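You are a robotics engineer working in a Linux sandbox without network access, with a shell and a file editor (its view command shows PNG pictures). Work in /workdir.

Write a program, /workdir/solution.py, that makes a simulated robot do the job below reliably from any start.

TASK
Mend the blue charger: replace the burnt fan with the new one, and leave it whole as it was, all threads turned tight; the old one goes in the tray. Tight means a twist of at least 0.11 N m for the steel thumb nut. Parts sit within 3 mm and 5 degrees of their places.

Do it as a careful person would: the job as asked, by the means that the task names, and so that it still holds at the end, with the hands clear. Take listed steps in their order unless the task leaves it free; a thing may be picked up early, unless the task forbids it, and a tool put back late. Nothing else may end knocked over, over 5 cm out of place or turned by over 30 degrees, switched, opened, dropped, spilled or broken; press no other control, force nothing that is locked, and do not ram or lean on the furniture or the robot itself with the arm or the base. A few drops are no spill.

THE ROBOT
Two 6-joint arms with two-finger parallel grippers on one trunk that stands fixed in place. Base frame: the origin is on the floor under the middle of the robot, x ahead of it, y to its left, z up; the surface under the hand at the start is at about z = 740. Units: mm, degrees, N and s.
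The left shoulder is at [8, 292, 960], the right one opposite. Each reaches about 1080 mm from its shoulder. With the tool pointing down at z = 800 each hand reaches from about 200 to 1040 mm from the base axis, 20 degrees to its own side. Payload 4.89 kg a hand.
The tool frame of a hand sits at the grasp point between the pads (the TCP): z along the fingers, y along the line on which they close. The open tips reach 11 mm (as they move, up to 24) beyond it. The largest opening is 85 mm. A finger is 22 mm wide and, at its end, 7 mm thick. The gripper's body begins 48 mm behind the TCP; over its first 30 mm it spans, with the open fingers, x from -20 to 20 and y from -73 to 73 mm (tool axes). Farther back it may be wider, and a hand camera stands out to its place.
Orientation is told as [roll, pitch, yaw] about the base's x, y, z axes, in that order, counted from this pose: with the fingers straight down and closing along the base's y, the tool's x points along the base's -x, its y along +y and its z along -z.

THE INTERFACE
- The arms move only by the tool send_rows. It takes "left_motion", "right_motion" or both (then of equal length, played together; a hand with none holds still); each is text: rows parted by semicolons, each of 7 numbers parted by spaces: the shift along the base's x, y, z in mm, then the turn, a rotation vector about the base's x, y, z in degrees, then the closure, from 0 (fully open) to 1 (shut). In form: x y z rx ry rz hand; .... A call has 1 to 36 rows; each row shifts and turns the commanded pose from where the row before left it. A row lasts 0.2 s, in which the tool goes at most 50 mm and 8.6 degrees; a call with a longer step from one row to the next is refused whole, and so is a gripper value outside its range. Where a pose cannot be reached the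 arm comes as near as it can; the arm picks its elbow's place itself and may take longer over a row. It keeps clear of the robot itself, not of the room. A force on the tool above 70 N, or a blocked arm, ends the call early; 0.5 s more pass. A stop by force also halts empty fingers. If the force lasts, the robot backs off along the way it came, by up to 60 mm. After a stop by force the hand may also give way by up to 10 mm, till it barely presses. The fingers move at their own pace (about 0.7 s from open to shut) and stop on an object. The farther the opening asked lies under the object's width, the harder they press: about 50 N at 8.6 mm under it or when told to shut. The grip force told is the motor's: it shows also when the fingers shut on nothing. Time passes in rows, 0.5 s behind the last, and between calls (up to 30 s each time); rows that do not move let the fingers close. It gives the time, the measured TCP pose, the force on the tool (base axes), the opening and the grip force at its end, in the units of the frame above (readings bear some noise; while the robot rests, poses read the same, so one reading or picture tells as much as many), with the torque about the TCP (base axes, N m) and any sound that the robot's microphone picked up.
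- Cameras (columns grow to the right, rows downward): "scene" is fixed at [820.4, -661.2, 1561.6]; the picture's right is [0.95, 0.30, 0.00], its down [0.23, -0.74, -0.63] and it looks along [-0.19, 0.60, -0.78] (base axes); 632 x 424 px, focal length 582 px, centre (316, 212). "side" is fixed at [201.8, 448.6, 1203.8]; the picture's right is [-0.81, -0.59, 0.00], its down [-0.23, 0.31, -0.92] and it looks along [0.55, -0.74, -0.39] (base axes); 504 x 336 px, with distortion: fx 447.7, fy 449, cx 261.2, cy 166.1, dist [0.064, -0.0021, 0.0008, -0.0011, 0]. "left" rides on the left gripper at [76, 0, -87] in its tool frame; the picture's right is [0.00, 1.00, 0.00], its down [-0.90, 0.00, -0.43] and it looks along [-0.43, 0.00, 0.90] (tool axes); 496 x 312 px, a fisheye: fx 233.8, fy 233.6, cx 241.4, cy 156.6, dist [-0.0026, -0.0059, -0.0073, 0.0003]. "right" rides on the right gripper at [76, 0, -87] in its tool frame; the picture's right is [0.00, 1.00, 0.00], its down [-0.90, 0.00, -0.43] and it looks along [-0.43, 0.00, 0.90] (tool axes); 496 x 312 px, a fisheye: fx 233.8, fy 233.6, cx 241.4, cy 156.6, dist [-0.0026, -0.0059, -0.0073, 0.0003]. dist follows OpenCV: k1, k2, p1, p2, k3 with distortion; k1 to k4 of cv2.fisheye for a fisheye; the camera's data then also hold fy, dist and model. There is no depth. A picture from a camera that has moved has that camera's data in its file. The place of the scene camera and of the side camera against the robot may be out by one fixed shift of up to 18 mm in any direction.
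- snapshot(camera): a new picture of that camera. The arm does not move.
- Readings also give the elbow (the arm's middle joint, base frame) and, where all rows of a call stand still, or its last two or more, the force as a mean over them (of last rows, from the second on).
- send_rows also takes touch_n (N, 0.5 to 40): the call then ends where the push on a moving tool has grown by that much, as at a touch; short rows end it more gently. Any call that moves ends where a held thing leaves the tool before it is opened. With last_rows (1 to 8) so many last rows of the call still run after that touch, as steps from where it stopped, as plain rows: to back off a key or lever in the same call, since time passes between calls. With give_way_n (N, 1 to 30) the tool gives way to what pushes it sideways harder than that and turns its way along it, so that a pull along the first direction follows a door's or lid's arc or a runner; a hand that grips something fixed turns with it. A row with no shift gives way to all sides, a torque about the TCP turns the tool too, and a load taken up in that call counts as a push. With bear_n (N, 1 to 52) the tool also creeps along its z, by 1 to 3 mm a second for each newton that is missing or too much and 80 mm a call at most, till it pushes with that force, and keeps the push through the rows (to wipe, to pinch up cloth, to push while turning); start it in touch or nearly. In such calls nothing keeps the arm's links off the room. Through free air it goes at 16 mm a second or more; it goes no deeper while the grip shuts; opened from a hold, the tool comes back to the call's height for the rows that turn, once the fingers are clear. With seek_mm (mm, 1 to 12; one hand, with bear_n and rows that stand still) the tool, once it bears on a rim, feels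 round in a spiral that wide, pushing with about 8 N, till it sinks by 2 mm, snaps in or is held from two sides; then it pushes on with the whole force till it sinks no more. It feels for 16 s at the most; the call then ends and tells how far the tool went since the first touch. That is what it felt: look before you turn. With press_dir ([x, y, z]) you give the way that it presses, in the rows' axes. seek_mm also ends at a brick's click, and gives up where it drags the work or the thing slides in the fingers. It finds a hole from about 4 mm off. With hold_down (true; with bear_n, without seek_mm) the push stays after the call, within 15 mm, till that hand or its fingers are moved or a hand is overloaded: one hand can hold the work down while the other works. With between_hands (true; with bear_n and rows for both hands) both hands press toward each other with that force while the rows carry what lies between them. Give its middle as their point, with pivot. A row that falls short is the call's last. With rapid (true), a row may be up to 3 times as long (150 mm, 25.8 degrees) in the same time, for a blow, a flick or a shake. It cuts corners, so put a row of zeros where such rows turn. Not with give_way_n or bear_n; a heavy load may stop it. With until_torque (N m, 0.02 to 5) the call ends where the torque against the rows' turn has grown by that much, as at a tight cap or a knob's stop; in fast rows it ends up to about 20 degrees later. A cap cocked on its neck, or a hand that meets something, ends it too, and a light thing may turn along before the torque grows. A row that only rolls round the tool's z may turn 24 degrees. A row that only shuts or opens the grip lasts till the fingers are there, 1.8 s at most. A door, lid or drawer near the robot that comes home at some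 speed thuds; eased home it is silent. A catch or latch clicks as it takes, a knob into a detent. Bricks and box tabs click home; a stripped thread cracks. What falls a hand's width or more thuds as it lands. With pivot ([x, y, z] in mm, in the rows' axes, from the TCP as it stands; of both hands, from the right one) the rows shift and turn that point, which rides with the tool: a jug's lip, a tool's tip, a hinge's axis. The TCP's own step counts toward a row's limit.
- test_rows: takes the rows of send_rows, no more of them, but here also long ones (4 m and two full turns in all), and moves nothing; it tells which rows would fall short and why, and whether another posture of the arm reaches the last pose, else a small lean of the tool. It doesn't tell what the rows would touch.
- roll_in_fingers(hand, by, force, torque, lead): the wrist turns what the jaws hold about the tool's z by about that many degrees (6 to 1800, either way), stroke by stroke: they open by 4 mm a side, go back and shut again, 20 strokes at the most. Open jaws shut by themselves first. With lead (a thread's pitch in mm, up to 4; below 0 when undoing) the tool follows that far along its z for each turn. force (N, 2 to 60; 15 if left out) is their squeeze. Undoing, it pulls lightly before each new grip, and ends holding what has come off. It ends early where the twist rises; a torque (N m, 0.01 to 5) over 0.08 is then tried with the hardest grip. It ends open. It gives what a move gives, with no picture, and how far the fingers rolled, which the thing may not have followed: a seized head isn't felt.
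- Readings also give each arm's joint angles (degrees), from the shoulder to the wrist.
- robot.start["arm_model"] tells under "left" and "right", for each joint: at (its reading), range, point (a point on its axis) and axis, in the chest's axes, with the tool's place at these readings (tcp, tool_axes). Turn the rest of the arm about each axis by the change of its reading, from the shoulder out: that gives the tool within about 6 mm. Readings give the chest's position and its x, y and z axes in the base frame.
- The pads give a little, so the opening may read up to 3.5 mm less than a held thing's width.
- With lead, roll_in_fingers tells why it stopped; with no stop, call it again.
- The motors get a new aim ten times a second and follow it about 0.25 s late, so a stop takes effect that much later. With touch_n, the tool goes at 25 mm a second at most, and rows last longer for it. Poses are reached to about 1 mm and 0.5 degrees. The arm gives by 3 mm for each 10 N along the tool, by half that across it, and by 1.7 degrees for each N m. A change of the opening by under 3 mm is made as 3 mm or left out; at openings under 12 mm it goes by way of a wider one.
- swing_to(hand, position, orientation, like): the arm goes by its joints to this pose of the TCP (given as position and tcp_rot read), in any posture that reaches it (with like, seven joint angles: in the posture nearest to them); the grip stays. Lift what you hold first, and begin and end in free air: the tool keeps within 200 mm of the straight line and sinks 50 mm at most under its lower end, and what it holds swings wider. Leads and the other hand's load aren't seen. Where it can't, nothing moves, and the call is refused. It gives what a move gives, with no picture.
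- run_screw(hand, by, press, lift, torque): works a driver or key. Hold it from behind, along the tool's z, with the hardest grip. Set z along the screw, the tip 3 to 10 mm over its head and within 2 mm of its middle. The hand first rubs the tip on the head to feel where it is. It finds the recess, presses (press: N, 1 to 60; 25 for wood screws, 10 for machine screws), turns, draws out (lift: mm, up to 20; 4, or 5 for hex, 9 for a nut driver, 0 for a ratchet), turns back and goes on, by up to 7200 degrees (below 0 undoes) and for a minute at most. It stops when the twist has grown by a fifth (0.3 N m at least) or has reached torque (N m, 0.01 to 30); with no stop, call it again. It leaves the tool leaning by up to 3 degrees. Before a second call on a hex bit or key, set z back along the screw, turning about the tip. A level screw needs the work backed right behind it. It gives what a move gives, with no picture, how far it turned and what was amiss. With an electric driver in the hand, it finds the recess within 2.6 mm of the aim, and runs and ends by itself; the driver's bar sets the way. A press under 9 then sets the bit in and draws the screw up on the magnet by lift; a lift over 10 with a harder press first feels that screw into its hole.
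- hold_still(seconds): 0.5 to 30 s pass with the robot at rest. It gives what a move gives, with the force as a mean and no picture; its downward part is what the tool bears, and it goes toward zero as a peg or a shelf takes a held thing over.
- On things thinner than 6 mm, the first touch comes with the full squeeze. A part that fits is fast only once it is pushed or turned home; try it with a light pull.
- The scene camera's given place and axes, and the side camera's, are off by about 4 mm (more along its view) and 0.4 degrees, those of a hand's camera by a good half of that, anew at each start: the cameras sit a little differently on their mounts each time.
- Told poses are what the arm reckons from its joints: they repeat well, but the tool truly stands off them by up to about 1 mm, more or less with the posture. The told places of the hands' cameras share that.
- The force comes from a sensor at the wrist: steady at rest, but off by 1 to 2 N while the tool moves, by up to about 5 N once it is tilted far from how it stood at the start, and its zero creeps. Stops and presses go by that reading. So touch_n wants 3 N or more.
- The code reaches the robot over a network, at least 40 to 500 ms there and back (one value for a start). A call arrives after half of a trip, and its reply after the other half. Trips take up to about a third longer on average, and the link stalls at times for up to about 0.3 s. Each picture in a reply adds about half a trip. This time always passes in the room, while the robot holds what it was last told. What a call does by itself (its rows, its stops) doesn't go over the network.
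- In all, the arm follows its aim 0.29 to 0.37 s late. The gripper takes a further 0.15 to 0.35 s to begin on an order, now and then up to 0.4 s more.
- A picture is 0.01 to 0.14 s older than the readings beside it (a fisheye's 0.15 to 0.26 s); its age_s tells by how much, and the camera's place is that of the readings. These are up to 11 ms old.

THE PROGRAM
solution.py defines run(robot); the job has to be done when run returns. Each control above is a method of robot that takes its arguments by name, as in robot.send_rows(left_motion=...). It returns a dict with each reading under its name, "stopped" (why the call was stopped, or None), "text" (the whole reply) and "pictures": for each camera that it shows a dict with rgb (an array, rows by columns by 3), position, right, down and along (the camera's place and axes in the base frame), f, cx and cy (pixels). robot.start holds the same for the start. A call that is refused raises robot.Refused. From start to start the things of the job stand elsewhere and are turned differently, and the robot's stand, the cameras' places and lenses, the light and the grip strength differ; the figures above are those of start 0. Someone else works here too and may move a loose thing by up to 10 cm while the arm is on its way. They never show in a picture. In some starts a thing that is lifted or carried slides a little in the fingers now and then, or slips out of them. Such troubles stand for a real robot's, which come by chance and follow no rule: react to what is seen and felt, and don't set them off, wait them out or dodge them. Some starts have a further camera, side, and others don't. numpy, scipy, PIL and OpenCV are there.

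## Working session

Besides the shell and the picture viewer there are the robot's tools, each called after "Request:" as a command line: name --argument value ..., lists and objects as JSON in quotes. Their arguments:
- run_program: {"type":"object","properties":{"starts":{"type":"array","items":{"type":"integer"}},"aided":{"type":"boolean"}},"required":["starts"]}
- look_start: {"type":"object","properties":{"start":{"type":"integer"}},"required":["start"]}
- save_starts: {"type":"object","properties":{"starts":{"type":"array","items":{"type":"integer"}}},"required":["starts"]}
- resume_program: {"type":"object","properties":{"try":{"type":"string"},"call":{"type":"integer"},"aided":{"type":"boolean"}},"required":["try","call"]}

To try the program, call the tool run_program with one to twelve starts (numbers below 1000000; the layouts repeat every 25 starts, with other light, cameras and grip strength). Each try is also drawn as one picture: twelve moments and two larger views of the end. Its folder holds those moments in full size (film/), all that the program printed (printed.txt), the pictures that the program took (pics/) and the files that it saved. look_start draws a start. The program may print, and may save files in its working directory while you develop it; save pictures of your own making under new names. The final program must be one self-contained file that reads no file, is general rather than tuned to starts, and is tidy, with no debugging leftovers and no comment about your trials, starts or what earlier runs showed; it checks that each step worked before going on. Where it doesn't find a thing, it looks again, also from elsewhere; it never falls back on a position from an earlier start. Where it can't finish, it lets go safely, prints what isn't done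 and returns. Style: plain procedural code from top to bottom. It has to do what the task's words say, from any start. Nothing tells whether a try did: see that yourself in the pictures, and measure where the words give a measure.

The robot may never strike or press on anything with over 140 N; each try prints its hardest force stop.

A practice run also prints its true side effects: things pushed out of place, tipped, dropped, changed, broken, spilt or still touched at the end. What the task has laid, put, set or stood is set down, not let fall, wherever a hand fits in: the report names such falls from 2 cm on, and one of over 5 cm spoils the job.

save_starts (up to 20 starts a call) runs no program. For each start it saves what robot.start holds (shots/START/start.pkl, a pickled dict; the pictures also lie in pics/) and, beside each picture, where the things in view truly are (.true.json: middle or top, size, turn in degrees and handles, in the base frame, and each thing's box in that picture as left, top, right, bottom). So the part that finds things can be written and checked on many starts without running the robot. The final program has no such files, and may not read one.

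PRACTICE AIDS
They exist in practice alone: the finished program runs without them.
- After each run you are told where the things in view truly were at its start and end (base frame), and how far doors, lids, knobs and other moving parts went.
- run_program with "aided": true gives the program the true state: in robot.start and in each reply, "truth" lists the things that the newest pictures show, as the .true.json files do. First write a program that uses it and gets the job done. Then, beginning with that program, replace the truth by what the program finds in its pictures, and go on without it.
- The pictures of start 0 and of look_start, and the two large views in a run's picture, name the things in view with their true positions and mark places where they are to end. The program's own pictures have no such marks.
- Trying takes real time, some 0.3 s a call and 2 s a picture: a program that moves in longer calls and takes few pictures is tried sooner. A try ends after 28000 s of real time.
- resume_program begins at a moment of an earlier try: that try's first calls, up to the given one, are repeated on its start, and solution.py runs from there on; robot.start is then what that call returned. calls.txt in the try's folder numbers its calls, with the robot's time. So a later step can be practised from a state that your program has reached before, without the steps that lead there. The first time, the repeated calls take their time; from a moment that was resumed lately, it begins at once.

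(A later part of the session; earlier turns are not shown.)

Request:
run_program --starts '[25,30,31,32,34,35,36,40,42,43,47,49]' --aided true

```text
start 25: the program ran to its end; ended at 66 s after 41 calls; force stops 0; side effects: none; picture: runs/010_start25/film.png
truly, at the start (base frame, mm): blue charger middle [622.0, -146.0, 795.0], turned -86.0 degrees; new fan middle [823.0, -61.0, 754.0], turned -100.0 degrees; white dust filter middle [622.0, -146.0, 828.0], turned -86.0 degrees; grey finger guard middle [622.0, -146.0, 837.0], turned -86.0 degrees; steel thumb nut middle [595.0, -123.0, 848.0], turned -86.0 degrees; steel thumb nut middle [648.0, -169.0, 848.0], turned -86.0 degrees; burnt fan middle [622.0, -150.0, 810.0], turned -86.0 degrees; tray top [710.0, 40.0, 746.0], turned -90.0 degrees; silver finned converter middle [694.0, 160.0, 752.0], turned 3.0 degrees; brown return box right front ear middle [607.0, 250.0, 741.0], turned to -0.0 degrees (shut 90.0, open 0.0); tray middle [710.0, 40.0, 754.0], turned -90.0 degrees; brown return box right side middle [676.0, 249.0, 741.0], turned to 0.0 degrees (shut 90.0, open 0.0); brown return box inner wall middle [563.0, 350.0, 741.0], turned to 0.0 degrees (shut 90.0, open 0.0); brown return box wall top middle [585.0, 350.0, 741.0], turned to -0.0 degrees (shut 90.0, open 0.0); brown return box right back ear middle [743.0, 250.0, 741.0], turned to 0.0 degrees (shut 90.0, open 0.0); brown return box front wall middle [608.0, 350.0, 741.0], turned to -0.0 degrees (shut 90.0, open 0.0)
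truly, at the end (base frame, mm): blue charger middle [622.0, -146.0, 795.0], turned -86.0 degrees; new fan middle [823.0, -61.0, 754.0], turned -100.0 degrees; white dust filter middle [622.0, -146.0, 828.0], turned -86.0 degrees; grey finger guard middle [622.0, -146.0, 837.0], turned -86.0 degrees; steel thumb nut middle [595.0, -123.0, 848.0], turned -86.0 degrees; steel thumb nut middle [648.0, -169.0, 848.0], turned -86.0 degrees; burnt fan middle [622.0, -150.0, 810.0], turned -86.0 degrees; tray top [710.0, 40.0, 746.0], turned -90.0 degrees; tray middle [710.0, 40.0, 754.0], turned -90.0 degrees; fan leaflet middle [1015.0, -146.0, 874.0], turned -93.0 degrees; silver finned converter middle [694.0, 160.0, 752.0], turned 3.0 degrees; brown return box right back ear middle [743.0, 250.0, 741.0], turned to 0.0 degrees (shut 90.0, open 0.0); brown return box right lid wing middle [809.0, 260.0, 741.0], turned to 0.0 degrees (shut 90.0, open 0.0); brown return box right side middle [676.0, 249.0, 741.0], turned to 0.0 degrees (shut 90.0, open 0.0); brown return box left front ear middle [607.0, 450.0, 741.0], turned to -0.0 degrees (shut 90.0, open 0.0); brown return box inner wall middle [563.0, 350.0, 741.0], turned to 0.0 degrees (shut 90.0, open 0.0)
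truly, parts that move: brown return box right front ear turns from 90 (shut) to 0 (open) degrees: -0 at the start, -0 to -0 on the way, -0 at the end; brown return box right side turns from 90 (shut) to 0 (open) degrees: 0 at the start, 0 to 0 on the way, 0 at the end; brown return box inner wall turns from 90 (shut) to 0 (open) degrees: 0 at the start, 0 to 0 on the way, 0 at the end; brown return box wall top turns from 90 (shut) to 0 (open) degrees: -0 at the start, -0 to -0 on the way, -0 at the end; brown return box right back ear turns from 90 (shut) to 0 (open) degrees: 0 at the start, 0 to 0 on the way, 0 at the end; brown return box front wall turns from 90 (shut) to 0 (open) degrees: -0 at the start, -0 to -0 on the way, -0 at the end; brown return box left front ear turns from 90 (shut) to 0 (open) degrees: -0 at the start, -0 to -0 on the way, -0 at the end; brown return box left side turns from 90 (shut) to 0 (open) degrees: 0 at the start, 0 to 0 on the way, 0 at the end
at t 53.9 [823.7, -56.9, 769.0] [0.2, -0.2, 80.2] F [-0.4, 0.0, 0.7] T [-0.02, -0.05, 0.02] w 72.5 0.0 stop  
shut t 56.5 [823.7, -56.9, 769.2] [0.1, -0.2, 80.2] F [-0.3, -0.2, 0.8] T [-0.01, -0.05, 0.0] w 60.0 45.3 stop  
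held t 58.0 [823.8, -56.5, 830.0] [0.1, -0.2, 80.2] F [0.0, -0.2, -0.7] T [0.02, 0.02, -0.03] w 60.0 45.9 stop  
down t 62.8 [823.7, -56.5, 769.3] [0.1, -0.2, 80.2] F [0.5, -0.5, 1.5] T [0.02, 0.04, 0.0] w 60.0 45.8 stop stopped in row 11 (right hand): the force on the tool changed by as much as was asked; the commanded pose now lies on the row's line, as far along as

start 30: the program ran to its end; ended at 65 s after 41 calls; force stops 0; side effects: none; picture: runs/010_start30/film.png
truly, at the start (base frame, mm): blue charger middle [847.0, -6.0, 795.0], turned -78.0 degrees; new fan middle [684.0, 21.0, 754.0], turned -132.0 degrees; white dust filter middle [847.0, -6.0, 828.0], turned -78.0 degrees; grey finger guard middle [847.0, -6.0, 837.0], turned -78.0 degrees; steel thumb nut middle [817.0, 13.0, 848.0], turned -78.0 degrees; steel thumb nut middle [877.0, -25.0, 848.0], turned -78.0 degrees; burnt fan middle [848.0, -11.0, 810.0], turned -78.0 degrees; tray top [810.0, 190.0, 746.0], turned -90.0 degrees; brown return box right front ear middle [707.0, 400.0, 741.0], turned to -0.0 degrees (shut 90.0, open 0.0)
truly, at the end (base frame, mm): blue charger middle [847.0, -6.0, 795.0], turned -78.0 degrees; new fan middle [684.0, 21.0, 754.0], turned -132.0 degrees; white dust filter middle [847.0, -6.0, 828.0], turned -78.0 degrees; grey finger guard middle [847.0, -6.0, 837.0], turned -78.0 degrees; steel thumb nut middle [817.0, 13.0, 848.0], turned -78.0 degrees; steel thumb nut middle [877.0, -25.0, 848.0], turned -78.0 degrees; burnt fan middle [848.0, -11.0, 810.0], turned -78.0 degrees; tray top [810.0, 190.0, 746.0], turned -90.0 degrees; tray middle [810.0, 190.0, 754.0], turned -90.0 degrees; silver finned converter middle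 [794.0, 310.0, 752.0], turned 3.0 degrees; fan leaflet middle [1066.0, 34.0, 874.0], turned -87.0 degrees; brown return box right front ear middle [707.0, 400.0, 741.0], turned to -0.0 degrees (shut 90.0, open 0.0); brown return box right side middle [776.0, 399.0, 741.0], turned to 0.0 degrees (shut 90.0, open 0.0); brown return box inner wall middle [663.0, 500.0, 741.0], turned to 0.0 degrees (shut 90.0, open 0.0); brown return box wall top middle [685.0, 500.0, 741.0], turned to -0.0 degrees (shut 90.0, open 0.0); brown return box right back ear middle [843.0, 400.0, 741.0], turned to 0.0 degrees (shut 90.0, open 0.0)
truly, parts that move: brown return box right front ear turns from 90 (shut) to 0 (open) degrees: -0 at the start, -0 to -0 on the way, -0 at the end; brown return box inner wall turns from 90 (shut) to 0 (open) degrees: 0 at the start, 0 to 0 on the way, 0 at the end; brown return box wall top turns from 90 (shut) to 0 (open) degrees: -0 at the start, -0 to -0 on the way, -0 at the end; brown return box front wall turns from 90 (shut) to 0 (open) degrees: -0 at the start, -0 to -0 on the way, -0 at the end; brown return box left front ear turns from 90 (shut) to 0 (open) degrees: -0 at the start, -0 to -0 on the way, -0 at the end; brown return box right back ear turns from 90 (shut) to 0 (open) degrees: 0 at the start, 0 to 0 on the way, 0 at the end; brown return box right side turns from 90 (shut) to 0 (open) degrees: 0 at the start, 0 to 0 on the way, 0 at the end; brown return box right lid wing turns from 90 (shut) to 0 (open) degrees: 0 at the start, 0 to 0 on the way, 0 at the end
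at t 52.2 [686.8, 24.4, 769.0] [0.1, -0.1, 48.1] F [0.4, 0.9, 0.4] T [-0.12, 0.03, 0.04] w 72.5 0.1 stop  
shut t 55.2 [686.8, 24.5, 769.3] [0.1, -0.1, 48.1] F [0.5, 0.6, 0.2] T [-0.1, 0.08, 0.03] w 60.1 40.6 stop  
held t 56.7 [686.7, 24.3, 829.9] [0.1, -0.1, 48.1] F [0.0, 0.8, -1.0] T [-0.13, 0.01, 0.02] w 60.1 40.8 stop  
down t 61.6 [686.6, 24.4, 769.4] [0.1, -0.1, 48.1] F [-0.6, -0.1, 0.7] T [-0.01, -0.11, 0.0] w 60.1 40.8 stop stopped in row 11 (right hand): the force on the tool changed by as much as was asked; the commanded pose now lies on the row's line, as far along as

start 31: the program ran to its end; ended at 67 s after 41 calls; force stops 0; side effects: none; picture: runs/010_start31/film.png
truly, at the start (base frame, mm): blue charger middle [723.0, -79.0, 795.0], turned -124.0 degrees; new fan middle [900.0, -73.0, 754.0], turned 110.0 degrees; white dust filter middle [723.0, -79.0, 828.0], turned -124.0 degrees; grey finger guard middle [723.0, -79.0, 837.0], turned -124.0 degrees; steel thumb nut middle [717.0, -45.0, 848.0], turned -124.0 degrees; steel thumb nut middle [730.0, -114.0, 848.0], turned -124.0 degrees; burnt fan middle [721.0, -83.0, 810.0], turned -124.0 degrees; tray top [810.0, 90.0, 746.0], turned -90.0 degrees; brown return box right front ear middle [707.0, 300.0, 741.0], turned to -0.0 degrees (shut 90.0, open 0.0); brown return box inner wall middle [663.0, 400.0, 741.0], turned to 0.0 degrees (shut 90.0, open 0.0); silver finned converter middle [794.0, 210.0, 752.0], turned 3.0 degrees; brown return box wall top middle [685.0, 400.0, 741.0], turned to -0.0 degrees (shut 90.0, open 0.0); brown return box right side middle [776.0, 299.0, 741.0], turned to 0.0 degrees (shut 90.0, open 0.0); brown return box front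 wall middle [708.0, 400.0, 741.0], turned to -0.0 degrees (shut 90.0, open 0.0); tray middle [810.0, 90.0, 754.0], turned -90.0 degrees; brown return box middle [776.0, 400.0, 741.0], turned -90.0 degrees
truly, at the end (base frame, mm): blue charger middle [723.0, -79.0, 795.0], turned -124.0 degrees; new fan middle [900.0, -73.0, 754.0], turned 110.0 degrees; white dust filter middle [723.0, -79.0, 828.0], turned -124.0 degrees; grey finger guard middle [723.0, -79.0, 837.0], turned -124.0 degrees; steel thumb nut middle [717.0, -45.0, 848.0], turned -124.0 degrees; steel thumb nut middle [730.0, -114.0, 848.0], turned -124.0 degrees; burnt fan middle [721.0, -83.0, 810.0], turned -124.0 degrees; tray top [810.0, 90.0, 746.0], turned -90.0 degrees; fan leaflet middle [1061.0, -88.0, 874.0], turned -88.0 degrees; tray middle [810.0, 90.0, 754.0], turned -90.0 degrees; silver finned converter middle [794.0, 210.0, 752.0], turned 3.0 degrees; brown return box right back ear middle [843.0, 300.0, 741.0], turned to 0.0 degrees (shut 90.0, open 0.0); brown return box right lid wing middle [909.0, 310.0, 741.0], turned to 0.0 degrees (shut 90.0, open 0.0); brown return box right side middle [776.0, 299.0, 741.0], turned to 0.0 degrees (shut 90.0, open 0.0); brown return box inner wall middle [663.0, 400.0, 741.0], turned to 0.0 degrees (shut 90.0, open 0.0); brown return box wall top middle [685.0, 400.0, 741.0], turned to -0.0 degrees (shut 90.0, open 0.0)
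truly, parts that move: brown return box right front ear turns from 90 (shut) to 0 (open) degrees: -0 at the start, -0 to -0 on the way, -0 at the end; brown return box inner wall turns from 90 (shut) to 0 (open) degrees: 0 at the start, 0 to 0 on the way, 0 at the end; brown return box wall top turns from 90 (shut) to 0 (open) degrees: -0 at the start, -0 to -0 on the way, -0 at the end; brown return box right side turns from 90 (shut) to 0 (open) degrees: 0 at the start, 0 to 0 on the way, 0 at the end; brown return box front wall turns from 90 (shut) to 0 (open) degrees: -0 at the start, -0 to -0 on the way, -0 at the end; brown return box left front ear turns from 90 (shut) to 0 (open) degrees: -0 at the start, -0 to -0 on the way, -0 at the end; brown return box right back ear turns from 90 (shut) to 0 (open) degrees: 0 at the start, 0 to 0 on the way, 0 at the end; brown return box right lid wing turns from 90 (shut) to 0 (open) degrees: 0 at the start, 0 to 0 on the way, 0 at the end
at t 54.9 [901.3, -77.5, 769.5] [0.0, -0.1, -70.0] F [-0.6, 0.2, 0.0] T [-0.02, -0.09, 0.02] w 72.4 0.0 stop  
shut t 57.6 [901.3, -77.5, 769.8] [-0.1, -0.1, -70.0] F [0.4, 0.4, 2.5] T [-0.02, -0.02, 0.0] w 60.1 44.3 stop  
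held t 59.1 [901.9, -77.0, 830.0] [0.0, -0.1, -70.0] F [0.2, 0.2, -0.5] T [-0.02, 0.03, 0.0] w 60.1 44.4 stop  
down t 64.0 [901.4, -77.1, 769.6] [-0.1, -0.1, -70.0] F [0.5, 0.4, 0.9] T [-0.01, 0.05, 0.01] w 60.1 44.4 stop stopped in row 11 (right hand): the force on the tool changed by as much as was asked; the commanded pose now lies on the row's line, as far along as

start 32: the program ran to its end; ended at 63 s after 41 calls; force stops 0; side effects: none; picture: runs/010_start32/film.png
truly, at the start (base frame, mm): blue charger middle [592.0, -107.0, 795.0], turned -97.0 degrees; new fan middle [741.0, -91.0, 754.0], turned 103.0 degrees; white dust filter middle [592.0, -107.0, 828.0], turned -97.0 degrees; grey finger guard middle [592.0, -107.0, 837.0], turned -97.0 degrees; steel thumb nut middle [570.0, -79.0, 848.0], turned -97.0 degrees; steel thumb nut middle [614.0, -134.0, 848.0], turned -97.0 degrees; burnt fan middle [592.0, -111.0, 810.0], turned -97.0 degrees; tray top [659.0, 90.0, 746.0], turned -90.0 degrees; silver finned converter middle [644.0, 211.0, 752.0], turned 3.0 degrees; brown return box right side middle [626.0, 300.0, 741.0], turned to 0.0 degrees (shut 90.0, open 0.0); brown return box right front ear middle [556.0, 300.0, 741.0], turned to -0.0 degrees (shut 90.0, open 0.0); tray middle [659.0, 90.0, 754.0], turned -90.0 degrees; brown return box right back ear middle [693.0, 300.0, 741.0], turned to 0.0 degrees (shut 90.0, open 0.0); brown return box right lid wing middle [759.0, 310.0, 741.0], turned to 0.0 degrees (shut 90.0, open 0.0); brown return box middle [626.0, 400.0, 741.0], turned -90.0 degrees; brown return box front wall middle [557.0, 400.0, 741.0], turned to -0.0 degrees (shut 90.0, open 0.0)
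truly, at the end (base frame, mm): blue charger middle [592.0, -107.0, 795.0], turned -97.0 degrees; new fan middle [741.0, -91.0, 754.0], turned 103.0 degrees; white dust filter middle [592.0, -107.0, 828.0], turned -97.0 degrees; grey finger guard middle [592.0, -107.0, 837.0], turned -97.0 degrees; steel thumb nut middle [570.0, -79.0, 848.0], turned -97.0 degrees; steel thumb nut middle [614.0, -134.0, 848.0], turned -97.0 degrees; burnt fan middle [592.0, -111.0, 810.0], turned -97.0 degrees; tray top [659.0, 90.0, 746.0], turned -90.0 degrees; fan leaflet middle [916.0, -93.0, 874.0], turned -95.0 degrees; tray middle [659.0, 90.0, 754.0], turned -90.0 degrees; silver finned converter middle [644.0, 211.0, 752.0], turned 3.0 degrees; brown return box inner wall middle [513.0, 400.0, 741.0], turned to 0.0 degrees (shut 90.0, open 0.0); brown return box left front ear middle [556.0, 501.0, 741.0], turned to -0.0 degrees (shut 90.0, open 0.0); brown return box wall top middle [535.0, 400.0, 741.0], turned to -0.0 degrees (shut 90.0, open 0.0); brown return box front wall middle [557.0, 400.0, 741.0], turned to -0.0 degrees (shut 90.0, open 0.0); brown return box left side middle [626.0, 501.0, 741.0], turned to 0.0 degrees (shut 90.0, open 0.0)
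truly, parts that move: brown return box right side turns from 90 (shut) to 0 (open) degrees: 0 at the start, 0 to 0 on the way, 0 at the end; brown return box right front ear turns from 90 (shut) to 0 (open) degrees: -0 at the start, -0 to -0 on the way, -0 at the end; brown return box right back ear turns from 90 (shut) to 0 (open) degrees: 0 at the start, 0 to 0 on the way, 0 at the end; brown return box right lid wing turns from 90 (shut) to 0 (open) degrees: 0 at the start, 0 to 0 on the way, 0 at the end; brown return box front wall turns from 90 (shut) to 0 (open) degrees: -0 at the start, -0 to -0 on the way, -0 at the end; brown return box inner wall turns from 90 (shut) to 0 (open) degrees: 0 at the start, 0 to 0 on the way, 0 at the end; brown return box left front ear turns from 90 (shut) to 0 (open) degrees: -0 at the start, -0 to -0 on the way, -0 at the end; brown return box wall top turns from 90 (shut) to 0 (open) degrees: -0 at the start, -0 to -0 on the way, -0 at the end
at t 51.9 [742.2, -95.5, 769.3] [0.1, 0.2, -76.9] F [-0.2, 0.0, 0.4] T [0.0, -0.01, 0.02] w 72.6 0.0 stop  
shut t 54.5 [742.2, -95.4, 769.4] [0.0, 0.1, -76.9] F [0.3, 0.1, 1.9] T [0.0, 0.02, 0.01] w 60.0 41.2 stop  
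held t 56.0 [741.8, -95.5, 830.1] [0.0, 0.2, -76.9] F [0.2, 0.1, -0.9] T [-0.01, 0.07, -0.02] w 60.0 41.7 stop  
down t 60.6 [742.5, -95.5, 769.4] [0.0, 0.1, -76.9] F [0.3, 0.2, 0.7] T [0.0, 0.02, 0.03] w 60.0 41.2 stop stopped in row 11 (right hand): the force on the tool changed by as much as was asked; the commanded pose now lies on the row's line, as far along as

start 34: the program ran to its end; ended at 65 s after 41 calls; force stops 0; side effects: none; picture: runs/010_start34/film.png
truly, at the start (base frame, mm): blue charger middle [824.0, -26.0, 795.0], turned -48.0 degrees; new fan middle [582.0, -191.0, 754.0], turned 3.0 degrees; white dust filter middle [824.0, -26.0, 828.0], turned -48.0 degrees; grey finger guard middle [824.0, -26.0, 837.0], turned -48.0 degrees; steel thumb nut middle [789.0, -25.0, 848.0], turned -48.0 degrees; steel thumb nut middle [859.0, -28.0, 848.0], turned -48.0 degrees; burnt fan middle [827.0, -30.0, 810.0], turned -48.0 degrees; tray top [619.0, 41.0, 746.0], turned -10.0 degrees; silver finned converter middle [694.0, 310.0, 752.0], turned 3.0 degrees; brown return box right front ear middle [607.0, 400.0, 741.0], turned to -0.0 degrees (shut 90.0, open 0.0); brown return box right side middle [676.0, 399.0, 741.0], turned to 0.0 degrees (shut 90.0, open 0.0); brown return box right back ear middle [743.0, 400.0, 741.0], turned to 0.0 degrees (shut 90.0, open 0.0); tray middle [619.0, 41.0, 754.0], turned -10.0 degrees; brown return box inner wall middle [563.0, 500.0, 741.0], turned to 0.0 degrees (shut 90.0, open 0.0); brown return box wall top middle [585.0, 500.0, 741.0], turned to -0.0 degrees (shut 90.0, open 0.0); brown return box front wall middle [608.0, 500.0, 741.0], turned to -0.0 degrees (shut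 90.0, open 0.0)
truly, at the end (base frame, mm): blue charger middle [824.0, -26.0, 795.0], turned -48.0 degrees; new fan middle [582.0, -191.0, 754.0], turned 3.0 degrees; white dust filter middle [824.0, -26.0, 828.0], turned -48.0 degrees; grey finger guard middle [824.0, -26.0, 837.0], turned -48.0 degrees; steel thumb nut middle [789.0, -25.0, 848.0], turned -48.0 degrees; steel thumb nut middle [859.0, -28.0, 848.0], turned -48.0 degrees; burnt fan middle [827.0, -30.0, 810.0], turned -48.0 degrees; tray top [619.0, 41.0, 746.0], turned -10.0 degrees; tray middle [619.0, 41.0, 754.0], turned -10.0 degrees; brown return box inner wall middle [563.0, 500.0, 741.0], turned to 0.0 degrees (shut 90.0, open 0.0); brown return box wall top middle [585.0, 500.0, 741.0], turned to -0.0 degrees (shut 90.0, open 0.0); brown return box front wall middle [608.0, 500.0, 741.0], turned to -0.0 degrees (shut 90.0, open 0.0); brown return box right front ear middle [607.0, 400.0, 741.0], turned to -0.0 degrees (shut 90.0, open 0.0); brown return box left front ear middle [607.0, 600.0, 741.0], turned to -0.0 degrees (shut 90.0, open 0.0); brown return box middle [676.0, 500.0, 741.0], turned -90.0 degrees; brown return box right side middle [676.0, 399.0, 741.0], turned to 0.0 degrees (shut 90.0, open 0.0)
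truly, parts that move: brown return box right front ear turns from 90 (shut) to 0 (open) degrees: -0 at the start, -0 to -0 on the way, -0 at the end; brown return box right side turns from 90 (shut) to 0 (open) degrees: 0 at the start, 0 to 0 on the way, 0 at the end; brown return box right back ear turns from 90 (shut) to 0 (open) degrees: 0 at the start, 0 to 0 on the way, 0 at the end; brown return box inner wall turns from 90 (shut) to 0 (open) degrees: 0 at the start, 0 to 0 on the way, 0 at the end; brown return box wall top turns from 90 (shut) to 0 (open) degrees: -0 at the start, -0 to -0 on the way, -0 at the end; brown return box front wall turns from 90 (shut) to 0 (open) degrees: -0 at the start, -0 to -0 on the way, -0 at the end; brown return box left front ear turns from 90 (shut) to 0 (open) degrees: -0 at the start, -0 to -0 on the way, -0 at the end; brown return box left side turns from 90 (shut) to 0 (open) degrees: 0 at the start, 0 to 0 on the way, 0 at the end
at t 52.0 [577.2, -191.6, 769.1] [-0.2, -0.2, 2.9] F [-1.1, 0.0, 1.1] T [0.01, -0.18, 0.03] w 72.0 0.1 stop  
shut t 54.9 [577.3, -191.6, 769.4] [-0.1, -0.2, 2.9] F [-0.9, -0.1, 1.1] T [0.02, -0.17, 0.03] w 60.1 40.7 stop  
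held t 56.4 [577.4, -191.1, 829.9] [-0.2, -0.2, 2.9] F [-1.4, -0.2, -0.4] T [0.03, -0.2, 0.02] w 60.1 40.4 stop  
down t 61.3 [577.5, -191.6, 769.4] [-0.1, -0.2, 2.9] F [-1.1, 0.3, 1.5] T [-0.05, -0.16, 0.02] w 60.1 40.9 stop stopped in row 11 (right hand): the force on the tool changed by as much as was asked; the commanded pose now lies on the row's line, as far along as

start 35: the program ran to its end; ended at 60 s after 41 calls; force stops 0; side effects: none; picture: runs/010_start35/film.png
truly, at the start (base frame, mm): blue charger middle [781.0, -80.0, 795.0], turned -137.0 degrees; new fan middle [594.0, -83.0, 754.0], turned -164.0 degrees; white dust filter middle [781.0, -80.0, 828.0], turned -137.0 degrees; grey finger guard middle [781.0, -80.0, 837.0], turned -137.0 degrees; steel thumb nut middle [782.0, -45.0, 848.0], turned -137.0 degrees; steel thumb nut middle [780.0, -115.0, 848.0], turned -137.0 degrees; burnt fan middle [778.0, -83.0, 810.0], turned -137.0 degrees; tray top [709.0, 140.0, 746.0], turned -90.0 degrees; silver finned converter middle [694.0, 261.0, 752.0], turned 3.0 degrees; brown return box right front ear middle [606.0, 350.0, 741.0], turned to -0.0 degrees (shut 90.0, open 0.0); tray middle [709.0, 140.0, 754.0], turned -90.0 degrees; brown return box right side middle [676.0, 350.0, 741.0], turned to 0.0 degrees (shut 90.0, open 0.0); brown return box inner wall middle [563.0, 450.0, 741.0], turned to 0.0 degrees (shut 90.0, open 0.0); brown return box wall top middle [585.0, 450.0, 741.0], turned to -0.0 degrees (shut 90.0, open 0.0); brown return box front wall middle [607.0, 450.0, 741.0], turned to -0.0 degrees (shut 90.0, open 0.0); brown return box right back ear middle [743.0, 350.0, 741.0], turned to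 0.0 degrees (shut 90.0, open 0.0)
truly, at the end (base frame, mm): blue charger middle [781.0, -80.0, 795.0], turned -137.0 degrees; new fan middle [594.0, -83.0, 754.0], turned -164.0 degrees; white dust filter middle [781.0, -80.0, 828.0], turned -137.0 degrees; grey finger guard middle [781.0, -80.0, 837.0], turned -137.0 degrees; steel thumb nut middle [782.0, -45.0, 848.0], turned -137.0 degrees; steel thumb nut middle [780.0, -115.0, 848.0], turned -137.0 degrees; burnt fan middle [778.0, -83.0, 810.0], turned -137.0 degrees; tray top [709.0, 140.0, 746.0], turned -90.0 degrees; tray middle [709.0, 140.0, 754.0], turned -90.0 degrees; brown return box inner wall middle [563.0, 450.0, 741.0], turned to 0.0 degrees (shut 90.0, open 0.0); silver finned converter middle [694.0, 261.0, 752.0], turned 3.0 degrees; brown return box wall top middle [585.0, 450.0, 741.0], turned to -0.0 degrees (shut 90.0, open 0.0); brown return box front wall middle [607.0, 450.0, 741.0], turned to -0.0 degrees (shut 90.0, open 0.0); brown return box left front ear middle [606.0, 551.0, 741.0], turned to -0.0 degrees (shut 90.0, open 0.0); brown return box right front ear middle [606.0, 350.0, 741.0], turned to -0.0 degrees (shut 90.0, open 0.0); brown return box middle [676.0, 450.0, 741.0], turned -90.0 degrees
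truly, parts that move: brown return box right front ear turns from 90 (shut) to 0 (open) degrees: -0 at the start, -0 to -0 on the way, -0 at the end; brown return box right side turns from 90 (shut) to 0 (open) degrees: 0 at the start, 0 to 0 on the way, 0 at the end; brown return box inner wall turns from 90 (shut) to 0 (open) degrees: 0 at the start, 0 to 0 on the way, 0 at the end; brown return box wall top turns from 90 (shut) to 0 (open) degrees: -0 at the start, -0 to -0 on the way, -0 at the end; brown return box front wall turns from 90 (shut) to 0 (open) degrees: -0 at the start, -0 to -0 on the way, -0 at the end; brown return box right back ear turns from 90 (shut) to 0 (open) degrees: 0 at the start, 0 to 0 on the way, 0 at the end; brown return box left front ear turns from 90 (shut) to 0 (open) degrees: -0 at the start, -0 to -0 on the way, -0 at the end; brown return box left side turns from 90 (shut) to 0 (open) degrees: 0 at the start, 0 to 0 on the way, 0 at the end
at t 49.5 [598.3, -81.8, 769.4] [0.2, 0.0, 16.0] F [0.1, -0.2, 0.5] T [0.03, 0.02, 0.0] w 72.4 0.0 stop  
shut t 51.7 [598.2, -81.8, 769.4] [0.1, 0.0, 16.0] F [0.2, -0.1, 0.4] T [0.01, 0.03, -0.01] w 60.0 44.5 stop  
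held t 53.0 [598.4, -82.0, 829.9] [0.2, 0.0, 16.0] F [0.5, -0.2, -0.8] T [0.04, 0.06, -0.02] w 60.0 44.2 stop  
down t 57.4 [598.5, -81.7, 769.1] [0.1, 0.0, 16.0] F [-0.2, 0.8, 0.9] T [-0.09, -0.05, 0.0] w 60.0 44.5 stop stopped in row 11 (right hand): the force on the tool changed by as much as was asked; the commanded pose now lies on the row's line, as far along as

start 36: the program ran to its end; ended at 66 s after 41 calls; force stops 0; side effects: none; picture: runs/010_start36/film.png
truly, at the start (base frame, mm): blue charger middle [849.0, -61.0, 795.0], turned -118.0 degrees; new fan middle [909.0, -224.0, 754.0], turned 82.0 degrees; white dust filter middle [849.0, -61.0, 828.0], turned -118.0 degrees; grey finger guard middle [849.0, -61.0, 837.0], turned -118.0 degrees; steel thumb nut middle [838.0, -27.0, 848.0], turned -118.0 degrees; steel thumb nut middle [859.0, -95.0, 848.0], turned -118.0 degrees; burnt fan middle [846.0, -65.0, 810.0], turned -118.0 degrees; tray top [859.0, 140.0, 746.0], turned -90.0 degrees; brown return box right front ear middle [756.0, 350.0, 741.0], turned to -0.0 degrees (shut 90.0, open 0.0); silver finned converter middle [844.0, 261.0, 752.0], turned 3.0 degrees; tray middle [859.0, 140.0, 754.0], turned -90.0 degrees; brown return box right side middle [826.0, 350.0, 741.0], turned to 0.0 degrees (shut 90.0, open 0.0); brown return box inner wall middle [713.0, 450.0, 741.0], turned to 0.0 degrees (shut 90.0, open 0.0); brown return box wall top middle [735.0, 450.0, 741.0], turned to -0.0 degrees (shut 90.0, open 0.0); brown return box front wall middle [757.0, 450.0, 741.0], turned to -0.0 degrees (shut 90.0, open 0.0); brown return box right back ear middle [893.0, 350.0, 741.0], turned to 0.0 degrees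 (shut 90.0, open 0.0)
truly, at the end (base frame, mm): blue charger middle [849.0, -61.0, 795.0], turned -118.0 degrees; new fan middle [910.0, -223.0, 754.0], turned 82.0 degrees; white dust filter middle [849.0, -61.0, 828.0], turned -118.0 degrees; grey finger guard middle [849.0, -61.0, 837.0], turned -118.0 degrees; steel thumb nut middle [838.0, -27.0, 848.0], turned -118.0 degrees; steel thumb nut middle [859.0, -95.0, 848.0], turned -118.0 degrees; burnt fan middle [846.0, -65.0, 810.0], turned -118.0 degrees; tray top [859.0, 140.0, 746.0], turned -90.0 degrees; fan leaflet middle [1208.0, -37.0, 874.0], turned -91.0 degrees; tray middle [859.0, 140.0, 754.0], turned -90.0 degrees; brown return box inner wall middle [713.0, 450.0, 741.0], turned to 0.0 degrees (shut 90.0, open 0.0); brown return box wall top middle [735.0, 450.0, 741.0], turned to -0.0 degrees (shut 90.0, open 0.0)
truly, parts that move: brown return box right front ear turns from 90 (shut) to 0 (open) degrees: -0 at the start, -0 to -0 on the way, -0 at the end; brown return box right side turns from 90 (shut) to 0 (open) degrees: 0 at the start, 0 to 0 on the way, 0 at the end; brown return box inner wall turns from 90 (shut) to 0 (open) degrees: 0 at the start, 0 to 0 on the way, 0 at the end; brown return box wall top turns from 90 (shut) to 0 (open) degrees: -0 at the start, -0 to -0 on the way, -0 at the end; brown return box front wall turns from 90 (shut) to 0 (open) degrees: -0 at the start, -0 to -0 on the way, -0 at the end; brown return box right back ear turns from 90 (shut) to 0 (open) degrees: 0 at the start, 0 to 0 on the way, 0 at the end; brown return box right lid wing turns from 90 (shut) to 0 (open) degrees: 0 at the start, 0 to 0 on the way, 0 at the end; brown return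 box back wall turns from 90 (shut) to 0 (open) degrees: 0 at the start, 0 to 0 on the way, 0 at the end
at t 54.5 [908.6, -228.4, 769.1] [0.1, 0.1, 81.9] F [0.6, 0.4, -0.2] T [-0.04, 0.08, 0.0] w 72.0 0.0 stop  
shut t 56.8 [908.6, -228.4, 769.5] [0.0, 0.1, 81.9] F [0.2, 0.1, 0.2] T [-0.02, 0.03, 0.0] w 60.1 46.6 stop  
held t 58.3 [908.7, -228.4, 829.9] [0.1, 0.1, 81.9] F [0.1, 0.0, -1.1] T [0.01, 0.0, -0.01] w 60.1 46.2 stop  
down t 62.9 [908.7, -228.6, 769.4] [0.0, 0.1, 81.9] F [0.1, 0.1, 0.5] T [-0.01, -0.07, 0.01] w 60.1 46.5 stop stopped in row 11 (right hand): the force on the tool changed by as much as was asked; the commanded pose now lies on the row's line, as far along as

start 40: the program ran to its end; ended at 65 s after 41 calls; force stops 0; side effects: none; picture: runs/010_start40/film.png
truly, at the start (base frame, mm): blue charger middle [883.0, -64.0, 795.0], turned -123.0 degrees; new fan middle [728.0, -75.0, 754.0], turned -150.0 degrees; white dust filter middle [883.0, -64.0, 828.0], turned -123.0 degrees; grey finger guard middle [883.0, -64.0, 837.0], turned -123.0 degrees; steel thumb nut middle [876.0, -29.0, 848.0], turned -123.0 degrees; steel thumb nut middle [891.0, -98.0, 848.0], turned -123.0 degrees; burnt fan middle [881.0, -68.0, 810.0], turned -123.0 degrees; tray top [810.0, 140.0, 746.0], turned -90.0 degrees; brown return box right front ear middle [707.0, 350.0, 741.0], turned to -0.0 degrees (shut 90.0, open 0.0); brown return box inner wall middle [663.0, 450.0, 741.0], turned to 0.0 degrees (shut 90.0, open 0.0); brown return box wall top middle [685.0, 450.0, 741.0], turned to -0.0 degrees (shut 90.0, open 0.0); silver finned converter middle [794.0, 260.0, 752.0], turned 3.0 degrees; brown return box right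 side middle [776.0, 349.0, 741.0], turned to 0.0 degrees (shut 90.0, open 0.0); brown return box front wall middle [708.0, 450.0, 741.0], turned to -0.0 degrees (shut 90.0, open 0.0); brown return box middle [776.0, 450.0, 741.0], turned -90.0 degrees; brown return box right back ear middle [843.0, 350.0, 741.0], turned to 0.0 degrees (shut 90.0, open 0.0)
truly, at the end (base frame, mm): blue charger middle [883.0, -64.0, 795.0], turned -123.0 degrees; new fan middle [728.0, -74.0, 754.0], turned -150.0 degrees; white dust filter middle [883.0, -64.0, 828.0], turned -123.0 degrees; grey finger guard middle [883.0, -64.0, 837.0], turned -123.0 degrees; steel thumb nut middle [876.0, -29.0, 848.0], turned -123.0 degrees; steel thumb nut middle [891.0, -98.0, 848.0], turned -123.0 degrees; burnt fan middle [881.0, -68.0, 810.0], turned -123.0 degrees; tray top [810.0, 140.0, 746.0], turned -90.0 degrees; tray middle [810.0, 140.0, 754.0], turned -90.0 degrees; silver finned converter middle [794.0, 260.0, 752.0], turned 3.0 degrees; brown return box inner wall middle [663.0, 450.0, 741.0], turned to 0.0 degrees (shut 90.0, open 0.0); fan leaflet middle [1143.0, -13.0, 874.0], turned -82.0 degrees; brown return box wall top middle [685.0, 450.0, 741.0], turned to -0.0 degrees (shut 90.0, open 0.0); brown return box front wall middle [708.0, 450.0, 741.0], turned to -0.0 degrees (shut 90.0, open 0.0); brown return box left front ear middle [707.0, 550.0, 741.0], turned to -0.0 degrees (shut 90.0, open 0.0); brown return box right front ear middle [707.0, 350.0, 741.0], turned to -0.0 degrees (shut 90.0, open 0.0)
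truly, parts that move: brown return box right front ear turns from 90 (shut) to 0 (open) degrees: -0 at the start, -0 to -0 on the way, -0 at the end; brown return box inner wall turns from 90 (shut) to 0 (open) degrees: 0 at the start, 0 to 0 on the way, 0 at the end; brown return box wall top turns from 90 (shut) to 0 (open) degrees: -0 at the start, -0 to -0 on the way, -0 at the end; brown return box right side turns from 90 (shut) to 0 (open) degrees: 0 at the start, 0 to 0 on the way, 0 at the end; brown return box front wall turns from 90 (shut) to 0 (open) degrees: -0 at the start, -0 to -0 on the way, -0 at the end; brown return box right back ear turns from 90 (shut) to 0 (open) degrees: 0 at the start, 0 to 0 on the way, 0 at the end; brown return box left front ear turns from 90 (shut) to 0 (open) degrees: -0 at the start, -0 to -0 on the way, -0 at the end; brown return box right lid wing turns from 90 (shut) to 0 (open) degrees: 0 at the start, 0 to 0 on the way, 0 at the end
at t 53.8 [731.9, -72.9, 769.4] [0.0, 0.0, 30.0] F [0.0, -0.3, -0.2] T [0.05, -0.01, 0.02] w 72.4 0.1 stop  
shut t 56.3 [731.8, -72.9, 769.7] [0.0, 0.0, 30.0] F [-0.4, -0.1, -0.3] T [0.03, -0.03, 0.03] w 60.1 52.4 stop  
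held t 57.7 [731.7, -72.8, 830.5] [0.0, 0.0, 30.0] F [0.4, 0.1, -1.4] T [0.0, 0.07, 0.0] w 60.1 52.3 stop  
down t 62.3 [731.9, -72.7, 769.7] [0.0, 0.0, 30.0] F [-0.1, 0.1, -0.3] T [0.0, -0.02, 0.0] w 60.1 51.7 stop stopped in row 12 (right hand): the force on the tool changed by as much as was asked; the commanded pose now lies on the row's line, as far along as

start 42: the program ran to its end; ended at 64 s after 41 calls; force stops 0; side effects: none; picture: runs/010_start42/film.png
truly, at the start (base frame, mm): blue charger middle [878.0, -198.0, 795.0], turned -76.0 degrees; new fan middle [612.0, -269.0, 754.0], turned -110.0 degrees; white dust filter middle [878.0, -198.0, 828.0], turned -76.0 degrees; grey finger guard middle [878.0, -198.0, 837.0], turned -76.0 degrees; steel thumb nut middle [848.0, -180.0, 848.0], turned -76.0 degrees; steel thumb nut middle [909.0, -216.0, 848.0], turned -76.0 degrees; burnt fan middle [879.0, -203.0, 810.0], turned -76.0 degrees; tray top [691.0, -123.0, 746.0], turned 29.0 degrees; brown return box right front ear middle [657.0, 250.0, 741.0], turned to -0.0 degrees (shut 90.0, open 0.0); silver finned converter middle [744.0, 161.0, 752.0], turned 3.0 degrees; brown return box right side middle [726.0, 250.0, 741.0], turned to 0.0 degrees (shut 90.0, open 0.0); brown return box inner wall middle [613.0, 350.0, 741.0], turned to 0.0 degrees (shut 90.0, open 0.0); brown return box wall top middle [635.0, 350.0, 741.0], turned to -0.0 degrees (shut 90.0, open 0.0); brown return box front wall middle [657.0, 350.0, 741.0], turned to -0.0 degrees (shut 90.0, open 0.0); tray middle [691.0, -123.0, 754.0], turned 29.0 degrees; brown return box right back ear middle [793.0, 250.0, 741.0], turned to 0.0 degrees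 (shut 90.0, open 0.0)
truly, at the end (base frame, mm): blue charger middle [878.0, -198.0, 795.0], turned -76.0 degrees; new fan middle [612.0, -268.0, 754.0], turned -110.0 degrees; white dust filter middle [878.0, -198.0, 828.0], turned -76.0 degrees; grey finger guard middle [878.0, -198.0, 837.0], turned -76.0 degrees; steel thumb nut middle [848.0, -180.0, 848.0], turned -76.0 degrees; steel thumb nut middle [909.0, -216.0, 848.0], turned -76.0 degrees; burnt fan middle [879.0, -203.0, 810.0], turned -76.0 degrees; tray top [691.0, -123.0, 746.0], turned 29.0 degrees; tray middle [691.0, -123.0, 754.0], turned 29.0 degrees; brown return box inner wall middle [613.0, 350.0, 741.0], turned to 0.0 degrees (shut 90.0, open 0.0); brown return box left front ear middle [656.0, 451.0, 741.0], turned to -0.0 degrees (shut 90.0, open 0.0); brown return box wall top middle [635.0, 350.0, 741.0], turned to -0.0 degrees (shut 90.0, open 0.0); brown return box front wall middle [657.0, 350.0, 741.0], turned to -0.0 degrees (shut 90.0, open 0.0); brown return box left side middle [726.0, 451.0, 741.0], turned to 0.0 degrees (shut 90.0, open 0.0)
truly, parts that move: brown return box right front ear turns from 90 (shut) to 0 (open) degrees: -0 at the start, -0 to -0 on the way, -0 at the end; brown return box right side turns from 90 (shut) to 0 (open) degrees: 0 at the start, 0 to 0 on the way, 0 at the end; brown return box inner wall turns from 90 (shut) to 0 (open) degrees: 0 at the start, 0 to 0 on the way, 0 at the end; brown return box wall top turns from 90 (shut) to 0 (open) degrees: -0 at the start, -0 to -0 on the way, -0 at the end; brown return box front wall turns from 90 (shut) to 0 (open) degrees: -0 at the start, -0 to -0 on the way, -0 at the end; brown return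 box right back ear turns from 90 (shut) to 0 (open) degrees: 0 at the start, 0 to 0 on the way, 0 at the end; brown return box left front ear turns from 90 (shut) to 0 (open) degrees: -0 at the start, -0 to -0 on the way, -0 at the end; brown return box left side turns from 90 (shut) to 0 (open) degrees: 0 at the start, 0 to 0 on the way, 0 at the end
at t 52.6 [613.0, -264.9, 768.8] [0.0, -0.2, 70.0] F [0.2, 0.3, 0.3] T [-0.06, 0.04, 0.02] w 72.3 0.1 stop  
shut t 55.3 [612.8, -264.9, 769.1] [0.1, -0.2, 70.0] F [0.1, 0.1, 0.4] T [-0.04, 0.03, 0.02] w 60.1 48.8 stop  
held t 56.8 [612.8, -264.8, 829.5] [0.1, -0.2, 70.0] F [0.9, 0.2, -1.0] T [-0.03, 0.12, 0.02] w 60.1 49.0 stop  
down t 61.4 [613.3, -264.6, 769.3] [0.1, -0.2, 70.0] F [0.5, 0.0, 0.7] T [0.03, 0.04, 0.03] w 60.1 48.6 stop stopped in row 10 (right hand): the force on the tool changed by as much as was asked; the commanded pose now lies on the row's line, as far along as

start 43: the program ran to its end; ended at 59 s after 41 calls; force stops 0; side effects: none; picture: runs/010_start43/film.png
truly, at the start (base frame, mm): blue charger middle [779.0, -194.0, 795.0], turned -62.0 degrees; new fan middle [834.0, -375.0, 754.0], turned -148.0 degrees; white dust filter middle [779.0, -194.0, 828.0], turned -62.0 degrees; grey finger guard middle [779.0, -194.0, 837.0], turned -62.0 degrees; steel thumb nut middle [745.0, -183.0, 848.0], turned -62.0 degrees; steel thumb nut middle [813.0, -204.0, 848.0], turned -62.0 degrees; burnt fan middle [781.0, -198.0, 810.0], turned -62.0 degrees; tray top [810.0, -10.0, 746.0], turned -90.0 degrees; brown return box right front ear middle [707.0, 200.0, 741.0], turned to -0.0 degrees (shut 90.0, open 0.0); silver finned converter middle [794.0, 111.0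, 752.0], turned 3.0 degrees; brown return box inner wall middle [663.0, 300.0, 741.0], turned to 0.0 degrees (shut 90.0, open 0.0); brown return box right side middle [776.0, 200.0, 741.0], turned to 0.0 degrees (shut 90.0, open 0.0); brown return box wall top middle [685.0, 300.0, 741.0], turned to -0.0 degrees (shut 90.0, open 0.0); tray middle [810.0, -10.0, 754.0], turned -90.0 degrees; brown return box front wall middle [707.0, 300.0, 741.0], turned to -0.0 degrees (shut 90.0, open 0.0); brown return box middle [776.0, 300.0, 741.0], turned -90.0 degrees
truly, at the end (base frame, mm): blue charger middle [779.0, -194.0, 795.0], turned -62.0 degrees; new fan middle [834.0, -375.0, 754.0], turned -148.0 degrees; white dust filter middle [779.0, -194.0, 828.0], turned -62.0 degrees; grey finger guard middle [779.0, -194.0, 837.0], turned -62.0 degrees; steel thumb nut middle [745.0, -183.0, 848.0], turned -62.0 degrees; steel thumb nut middle [813.0, -204.0, 848.0], turned -62.0 degrees; burnt fan middle [781.0, -198.0, 810.0], turned -62.0 degrees; tray top [810.0, -10.0, 746.0], turned -90.0 degrees; fan leaflet middle [1048.0, -169.0, 874.0], turned -101.0 degrees; tray middle [810.0, -10.0, 754.0], turned -90.0 degrees; brown return box left front ear middle [706.0, 401.0, 741.0], turned to -0.0 degrees (shut 90.0, open 0.0); brown return box inner wall middle [663.0, 300.0, 741.0], turned to 0.0 degrees (shut 90.0, open 0.0); brown return box wall top middle [685.0, 300.0, 741.0], turned to -0.0 degrees (shut 90.0, open 0.0)
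truly, parts that move: brown return box right front ear turns from 90 (shut) to 0 (open) degrees: -0 at the start, -0 to -0 on the way, -0 at the end; brown return box inner wall turns from 90 (shut) to 0 (open) degrees: 0 at the start, 0 to 0 on the way, 0 at the end; brown return box right side turns from 90 (shut) to 0 (open) degrees: 0 at the start, 0 to 0 on the way, 0 at the end; brown return box wall top turns from 90 (shut) to 0 (open) degrees: -0 at the start, -0 to -0 on the way, -0 at the end; brown return box front wall turns from 90 (shut) to 0 (open) degrees: -0 at the start, -0 to -0 on the way, -0 at the end; brown return box left front ear turns from 90 (shut) to 0 (open) degrees: -0 at the start, -0 to -0 on the way, -0 at the end; brown return box right back ear turns from 90 (shut) to 0 (open) degrees: 0 at the start, 0 to 0 on the way, 0 at the end; brown return box right lid wing turns from 90 (shut) to 0 (open) degrees: 0 at the start, 0 to 0 on the way, 0 at the end
at t 48.3 [837.1, -372.8, 769.0] [0.2, -0.2, 31.8] F [0.0, 0.2, 0.0] T [-0.05, 0.0, 0.03] w 72.4 0.1 stop  
shut t 50.6 [837.2, -372.8, 769.4] [0.2, -0.2, 31.8] F [-0.3, -0.1, 0.3] T [-0.02, -0.06, 0.01] w 60.0 43.6 stop  
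held t 51.9 [837.3, -372.9, 830.0] [0.2, -0.2, 31.8] F [0.1, 0.4, -1.1] T [-0.07, 0.02, -0.02] w 60.0 43.9 stop  
down t 56.4 [837.4, -372.9, 769.3] [0.2, -0.2, 31.8] F [-0.2, 0.1, 1.0] T [-0.03, -0.01, 0.0] w 60.0 43.7 stop stopped in row 11 (right hand): the force on the tool changed by as much as was asked; the commanded pose now lies on the row's line, as far along as

start 47: the program ran to its end; ended at 68 s after 41 calls; force stops 0; side effects: none; picture: runs/010_start47/film.png
truly, at the start (base frame, mm): blue charger middle [644.0, -126.0, 795.0], turned -94.0 degrees; new fan middle [774.0, -151.0, 754.0], turned 99.0 degrees; white dust filter middle [644.0, -126.0, 828.0], turned -94.0 degrees; grey finger guard middle [644.0, -126.0, 837.0], turned -94.0 degrees; steel thumb nut middle [620.0, -99.0, 848.0], turned -94.0 degrees; steel thumb nut middle [667.0, -152.0, 848.0], turned -94.0 degrees; burnt fan middle [643.0, -130.0, 810.0], turned -94.0 degrees; tray top [630.0, 99.0, 746.0], turned -101.0 degrees; tray middle [630.0, 99.0, 754.0], turned -101.0 degrees; silver finned converter middle [694.0, 311.0, 752.0], turned 3.0 degrees; brown return box right front ear middle [606.0, 400.0, 741.0], turned to -0.0 degrees (shut 90.0, open 0.0)
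truly, at the end (base frame, mm): blue charger middle [644.0, -126.0, 795.0], turned -94.0 degrees; new fan middle [774.0, -151.0, 754.0], turned 99.0 degrees; white dust filter middle [644.0, -126.0, 828.0], turned -94.0 degrees; grey finger guard middle [644.0, -126.0, 837.0], turned -94.0 degrees; steel thumb nut middle [620.0, -99.0, 848.0], turned -94.0 degrees; steel thumb nut middle [667.0, -152.0, 848.0], turned -94.0 degrees; burnt fan middle [643.0, -130.0, 810.0], turned -94.0 degrees; tray top [630.0, 99.0, 746.0], turned -101.0 degrees; fan leaflet middle [983.0, 47.0, 874.0], turned -87.0 degrees; tray middle [630.0, 99.0, 754.0], turned -101.0 degrees; brown return box inner wall middle [563.0, 500.0, 741.0], turned to 0.0 degrees (shut 90.0, open 0.0); brown return box wall top middle [585.0, 500.0, 741.0], turned to -0.0 degrees (shut 90.0, open 0.0); brown return box front wall middle [607.0, 500.0, 741.0], turned to -0.0 degrees (shut 90.0, open 0.0); brown return box right front ear middle [606.0, 400.0, 741.0], turned to -0.0 degrees (shut 90.0, open 0.0); brown return box left front ear middle [606.0, 601.0, 741.0], turned to -0.0 degrees (shut 90.0, open 0.0); brown return box middle [676.0, 500.0, 741.0], turned -90.0 degrees
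truly, parts that move: brown return box right front ear turns from 90 (shut) to 0 (open) degrees: -0 at the start, -0 to -0 on the way, -0 at the end; brown return box inner wall turns from 90 (shut) to 0 (open) degrees: 0 at the start, 0 to 0 on the way, 0 at the end; brown return box wall top turns from 90 (shut) to 0 (open) degrees: -0 at the start, -0 to -0 on the way, -0 at the end; brown return box front wall turns from 90 (shut) to 0 (open) degrees: -0 at the start, -0 to -0 on the way, -0 at the end; brown return box left front ear turns from 90 (shut) to 0 (open) degrees: -0 at the start, -0 to -0 on the way, -0 at the end; brown return box right side turns from 90 (shut) to 0 (open) degrees: 0 at the start, 0 to 0 on the way, 0 at the end; brown return box left side turns from 90 (shut) to 0 (open) degrees: 0 at the start, 0 to 0 on the way, 0 at the end; brown return box right back ear turns from 90 (shut) to 0 (open) degrees: 0 at the start, 0 to 0 on the way, 0 at the end
at t 55.5 [775.2, -155.9, 769.0] [0.1, 0.0, 99.1] F [-0.3, 0.0, 0.1] T [0.0, -0.04, 0.02] w 72.4 0.0 stop  
shut t 58.2 [775.2, -156.0, 769.3] [0.1, 0.0, 99.1] F [-0.5, 0.2, 0.0] T [-0.02, -0.07, 0.02] w 59.8 44.2 stop  
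held t 59.7 [775.0, -156.1, 830.6] [0.1, 0.0, 99.1] F [0.0, 0.2, -1.1] T [-0.04, 0.0, 0.0] w 59.8 43.7 stop  
down t 64.5 [774.5, -156.2, 769.2] [0.1, 0.1, 99.1] F [-0.9, 0.3, 1.2] T [-0.04, -0.09, 0.0] w 59.8 44.0 stop stopped in row 11 (right hand): the force on the tool changed by as much as was asked; the commanded pose now lies on the row's line, as far along as

start 49: the program ran to its end; ended at 60 s after 41 calls; force stops 0; side effects: none; picture: runs/010_start49/film.png
truly, at the start (base frame, mm): blue charger middle [713.0, -154.0, 795.0], turned -104.0 degrees; new fan middle [618.0, -315.0, 754.0], turned 159.0 degrees; white dust filter middle [713.0, -154.0, 828.0], turned -104.0 degrees; grey finger guard middle [713.0, -154.0, 837.0], turned -104.0 degrees; steel thumb nut middle [695.0, -123.0, 848.0], turned -104.0 degrees; steel thumb nut middle [731.0, -184.0, 848.0], turned -104.0 degrees; burnt fan middle [712.0, -158.0, 810.0], turned -104.0 degrees; tray top [875.0, -174.0, 746.0], turned 161.0 degrees; silver finned converter middle [744.0, 161.0, 752.0], turned 3.0 degrees; brown return box right front ear middle [657.0, 250.0, 741.0], turned to -0.0 degrees (shut 90.0, open 0.0); brown return box right side middle [726.0, 250.0, 741.0], turned to 0.0 degrees (shut 90.0, open 0.0); tray middle [875.0, -174.0, 754.0], turned 161.0 degrees
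truly, at the end (base frame, mm): blue charger middle [713.0, -154.0, 795.0], turned -104.0 degrees; new fan middle [703.0, -323.0, 754.0], turned 155.0 degrees; white dust filter middle [713.0, -154.0, 828.0], turned -104.0 degrees; grey finger guard middle [713.0, -154.0, 837.0], turned -104.0 degrees; steel thumb nut middle [695.0, -123.0, 848.0], turned -104.0 degrees; steel thumb nut middle [731.0, -184.0, 848.0], turned -104.0 degrees; burnt fan middle [712.0, -158.0, 810.0], turned -104.0 degrees; tray top [875.0, -174.0, 746.0], turned 161.0 degrees; tray middle [875.0, -174.0, 754.0], turned 161.0 degrees; brown return box inner wall middle [613.0, 350.0, 741.0], turned to 0.0 degrees (shut 90.0, open 0.0); brown return box left front ear middle [656.0, 451.0, 741.0], turned to -0.0 degrees (shut 90.0, open 0.0); brown return box wall top middle [635.0, 350.0, 741.0], turned to -0.0 degrees (shut 90.0, open 0.0); brown return box front wall middle [657.0, 350.0, 741.0], turned to -0.0 degrees (shut 90.0, open 0.0); brown return box left side middle [726.0, 451.0, 741.0], turned to 0.0 degrees (shut 90.0, open 0.0)
truly, parts that move: brown return box right front ear turns from 90 (shut) to 0 (open) degrees: -0 at the start, -0 to -0 on the way, -0 at the end; brown return box right side turns from 90 (shut) to 0 (open) degrees: 0 at the start, 0 to 0 on the way, 0 at the end; brown return box inner wall turns from 90 (shut) to 0 (open) degrees: 0 at the start, 0 to 0 on the way, 0 at the end; brown return box left front ear turns from 90 (shut) to 0 (open) degrees: -0 at the start, -0 to -0 on the way, -0 at the end; brown return box wall top turns from 90 (shut) to 0 (open) degrees: -0 at the start, -0 to -0 on the way, -0 at the end; brown return box front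 wall turns from 90 (shut) to 0 (open) degrees: -0 at the start, -0 to -0 on the way, -0 at the end; brown return box left side turns from 90 (shut) to 0 (open) degrees: 0 at the start, 0 to 0 on the way, 0 at the end; brown return box right back ear turns from 90 (shut) to 0 (open) degrees: 0 at the start, 0 to 0 on the way, 0 at the end
at t 48.5 [622.0, -317.1, 769.0] [0.0, 0.2, -20.8] F [-0.4, -0.1, 0.7] T [0.03, -0.07, 0.0] w 72.0 0.0 stop  
shut t 50.5 [622.0, -317.1, 769.0] [0.0, 0.2, -20.8] F [-0.4, -0.3, 0.9] T [0.04, -0.07, 0.0] w 0.0 28.0 stop  
held t 51.9 [621.7, -317.2, 830.5] [0.1, 0.1, -20.8] F [-0.4, -0.3, 0.0] T [0.05, -0.06, -0.03] w 0.0 26.9 stop  
down t 56.6 [622.0, -316.8, 765.2] [0.0, 0.2, -20.8] F [-0.5, -0.1, 1.0] T [-0.01, -0.08, 0.02] w 0.0 28.3 stop stopped in row 14 (right hand): the force on the tool changed by as much as was asked; the commanded pose now lies on the row's line, as far along as
```

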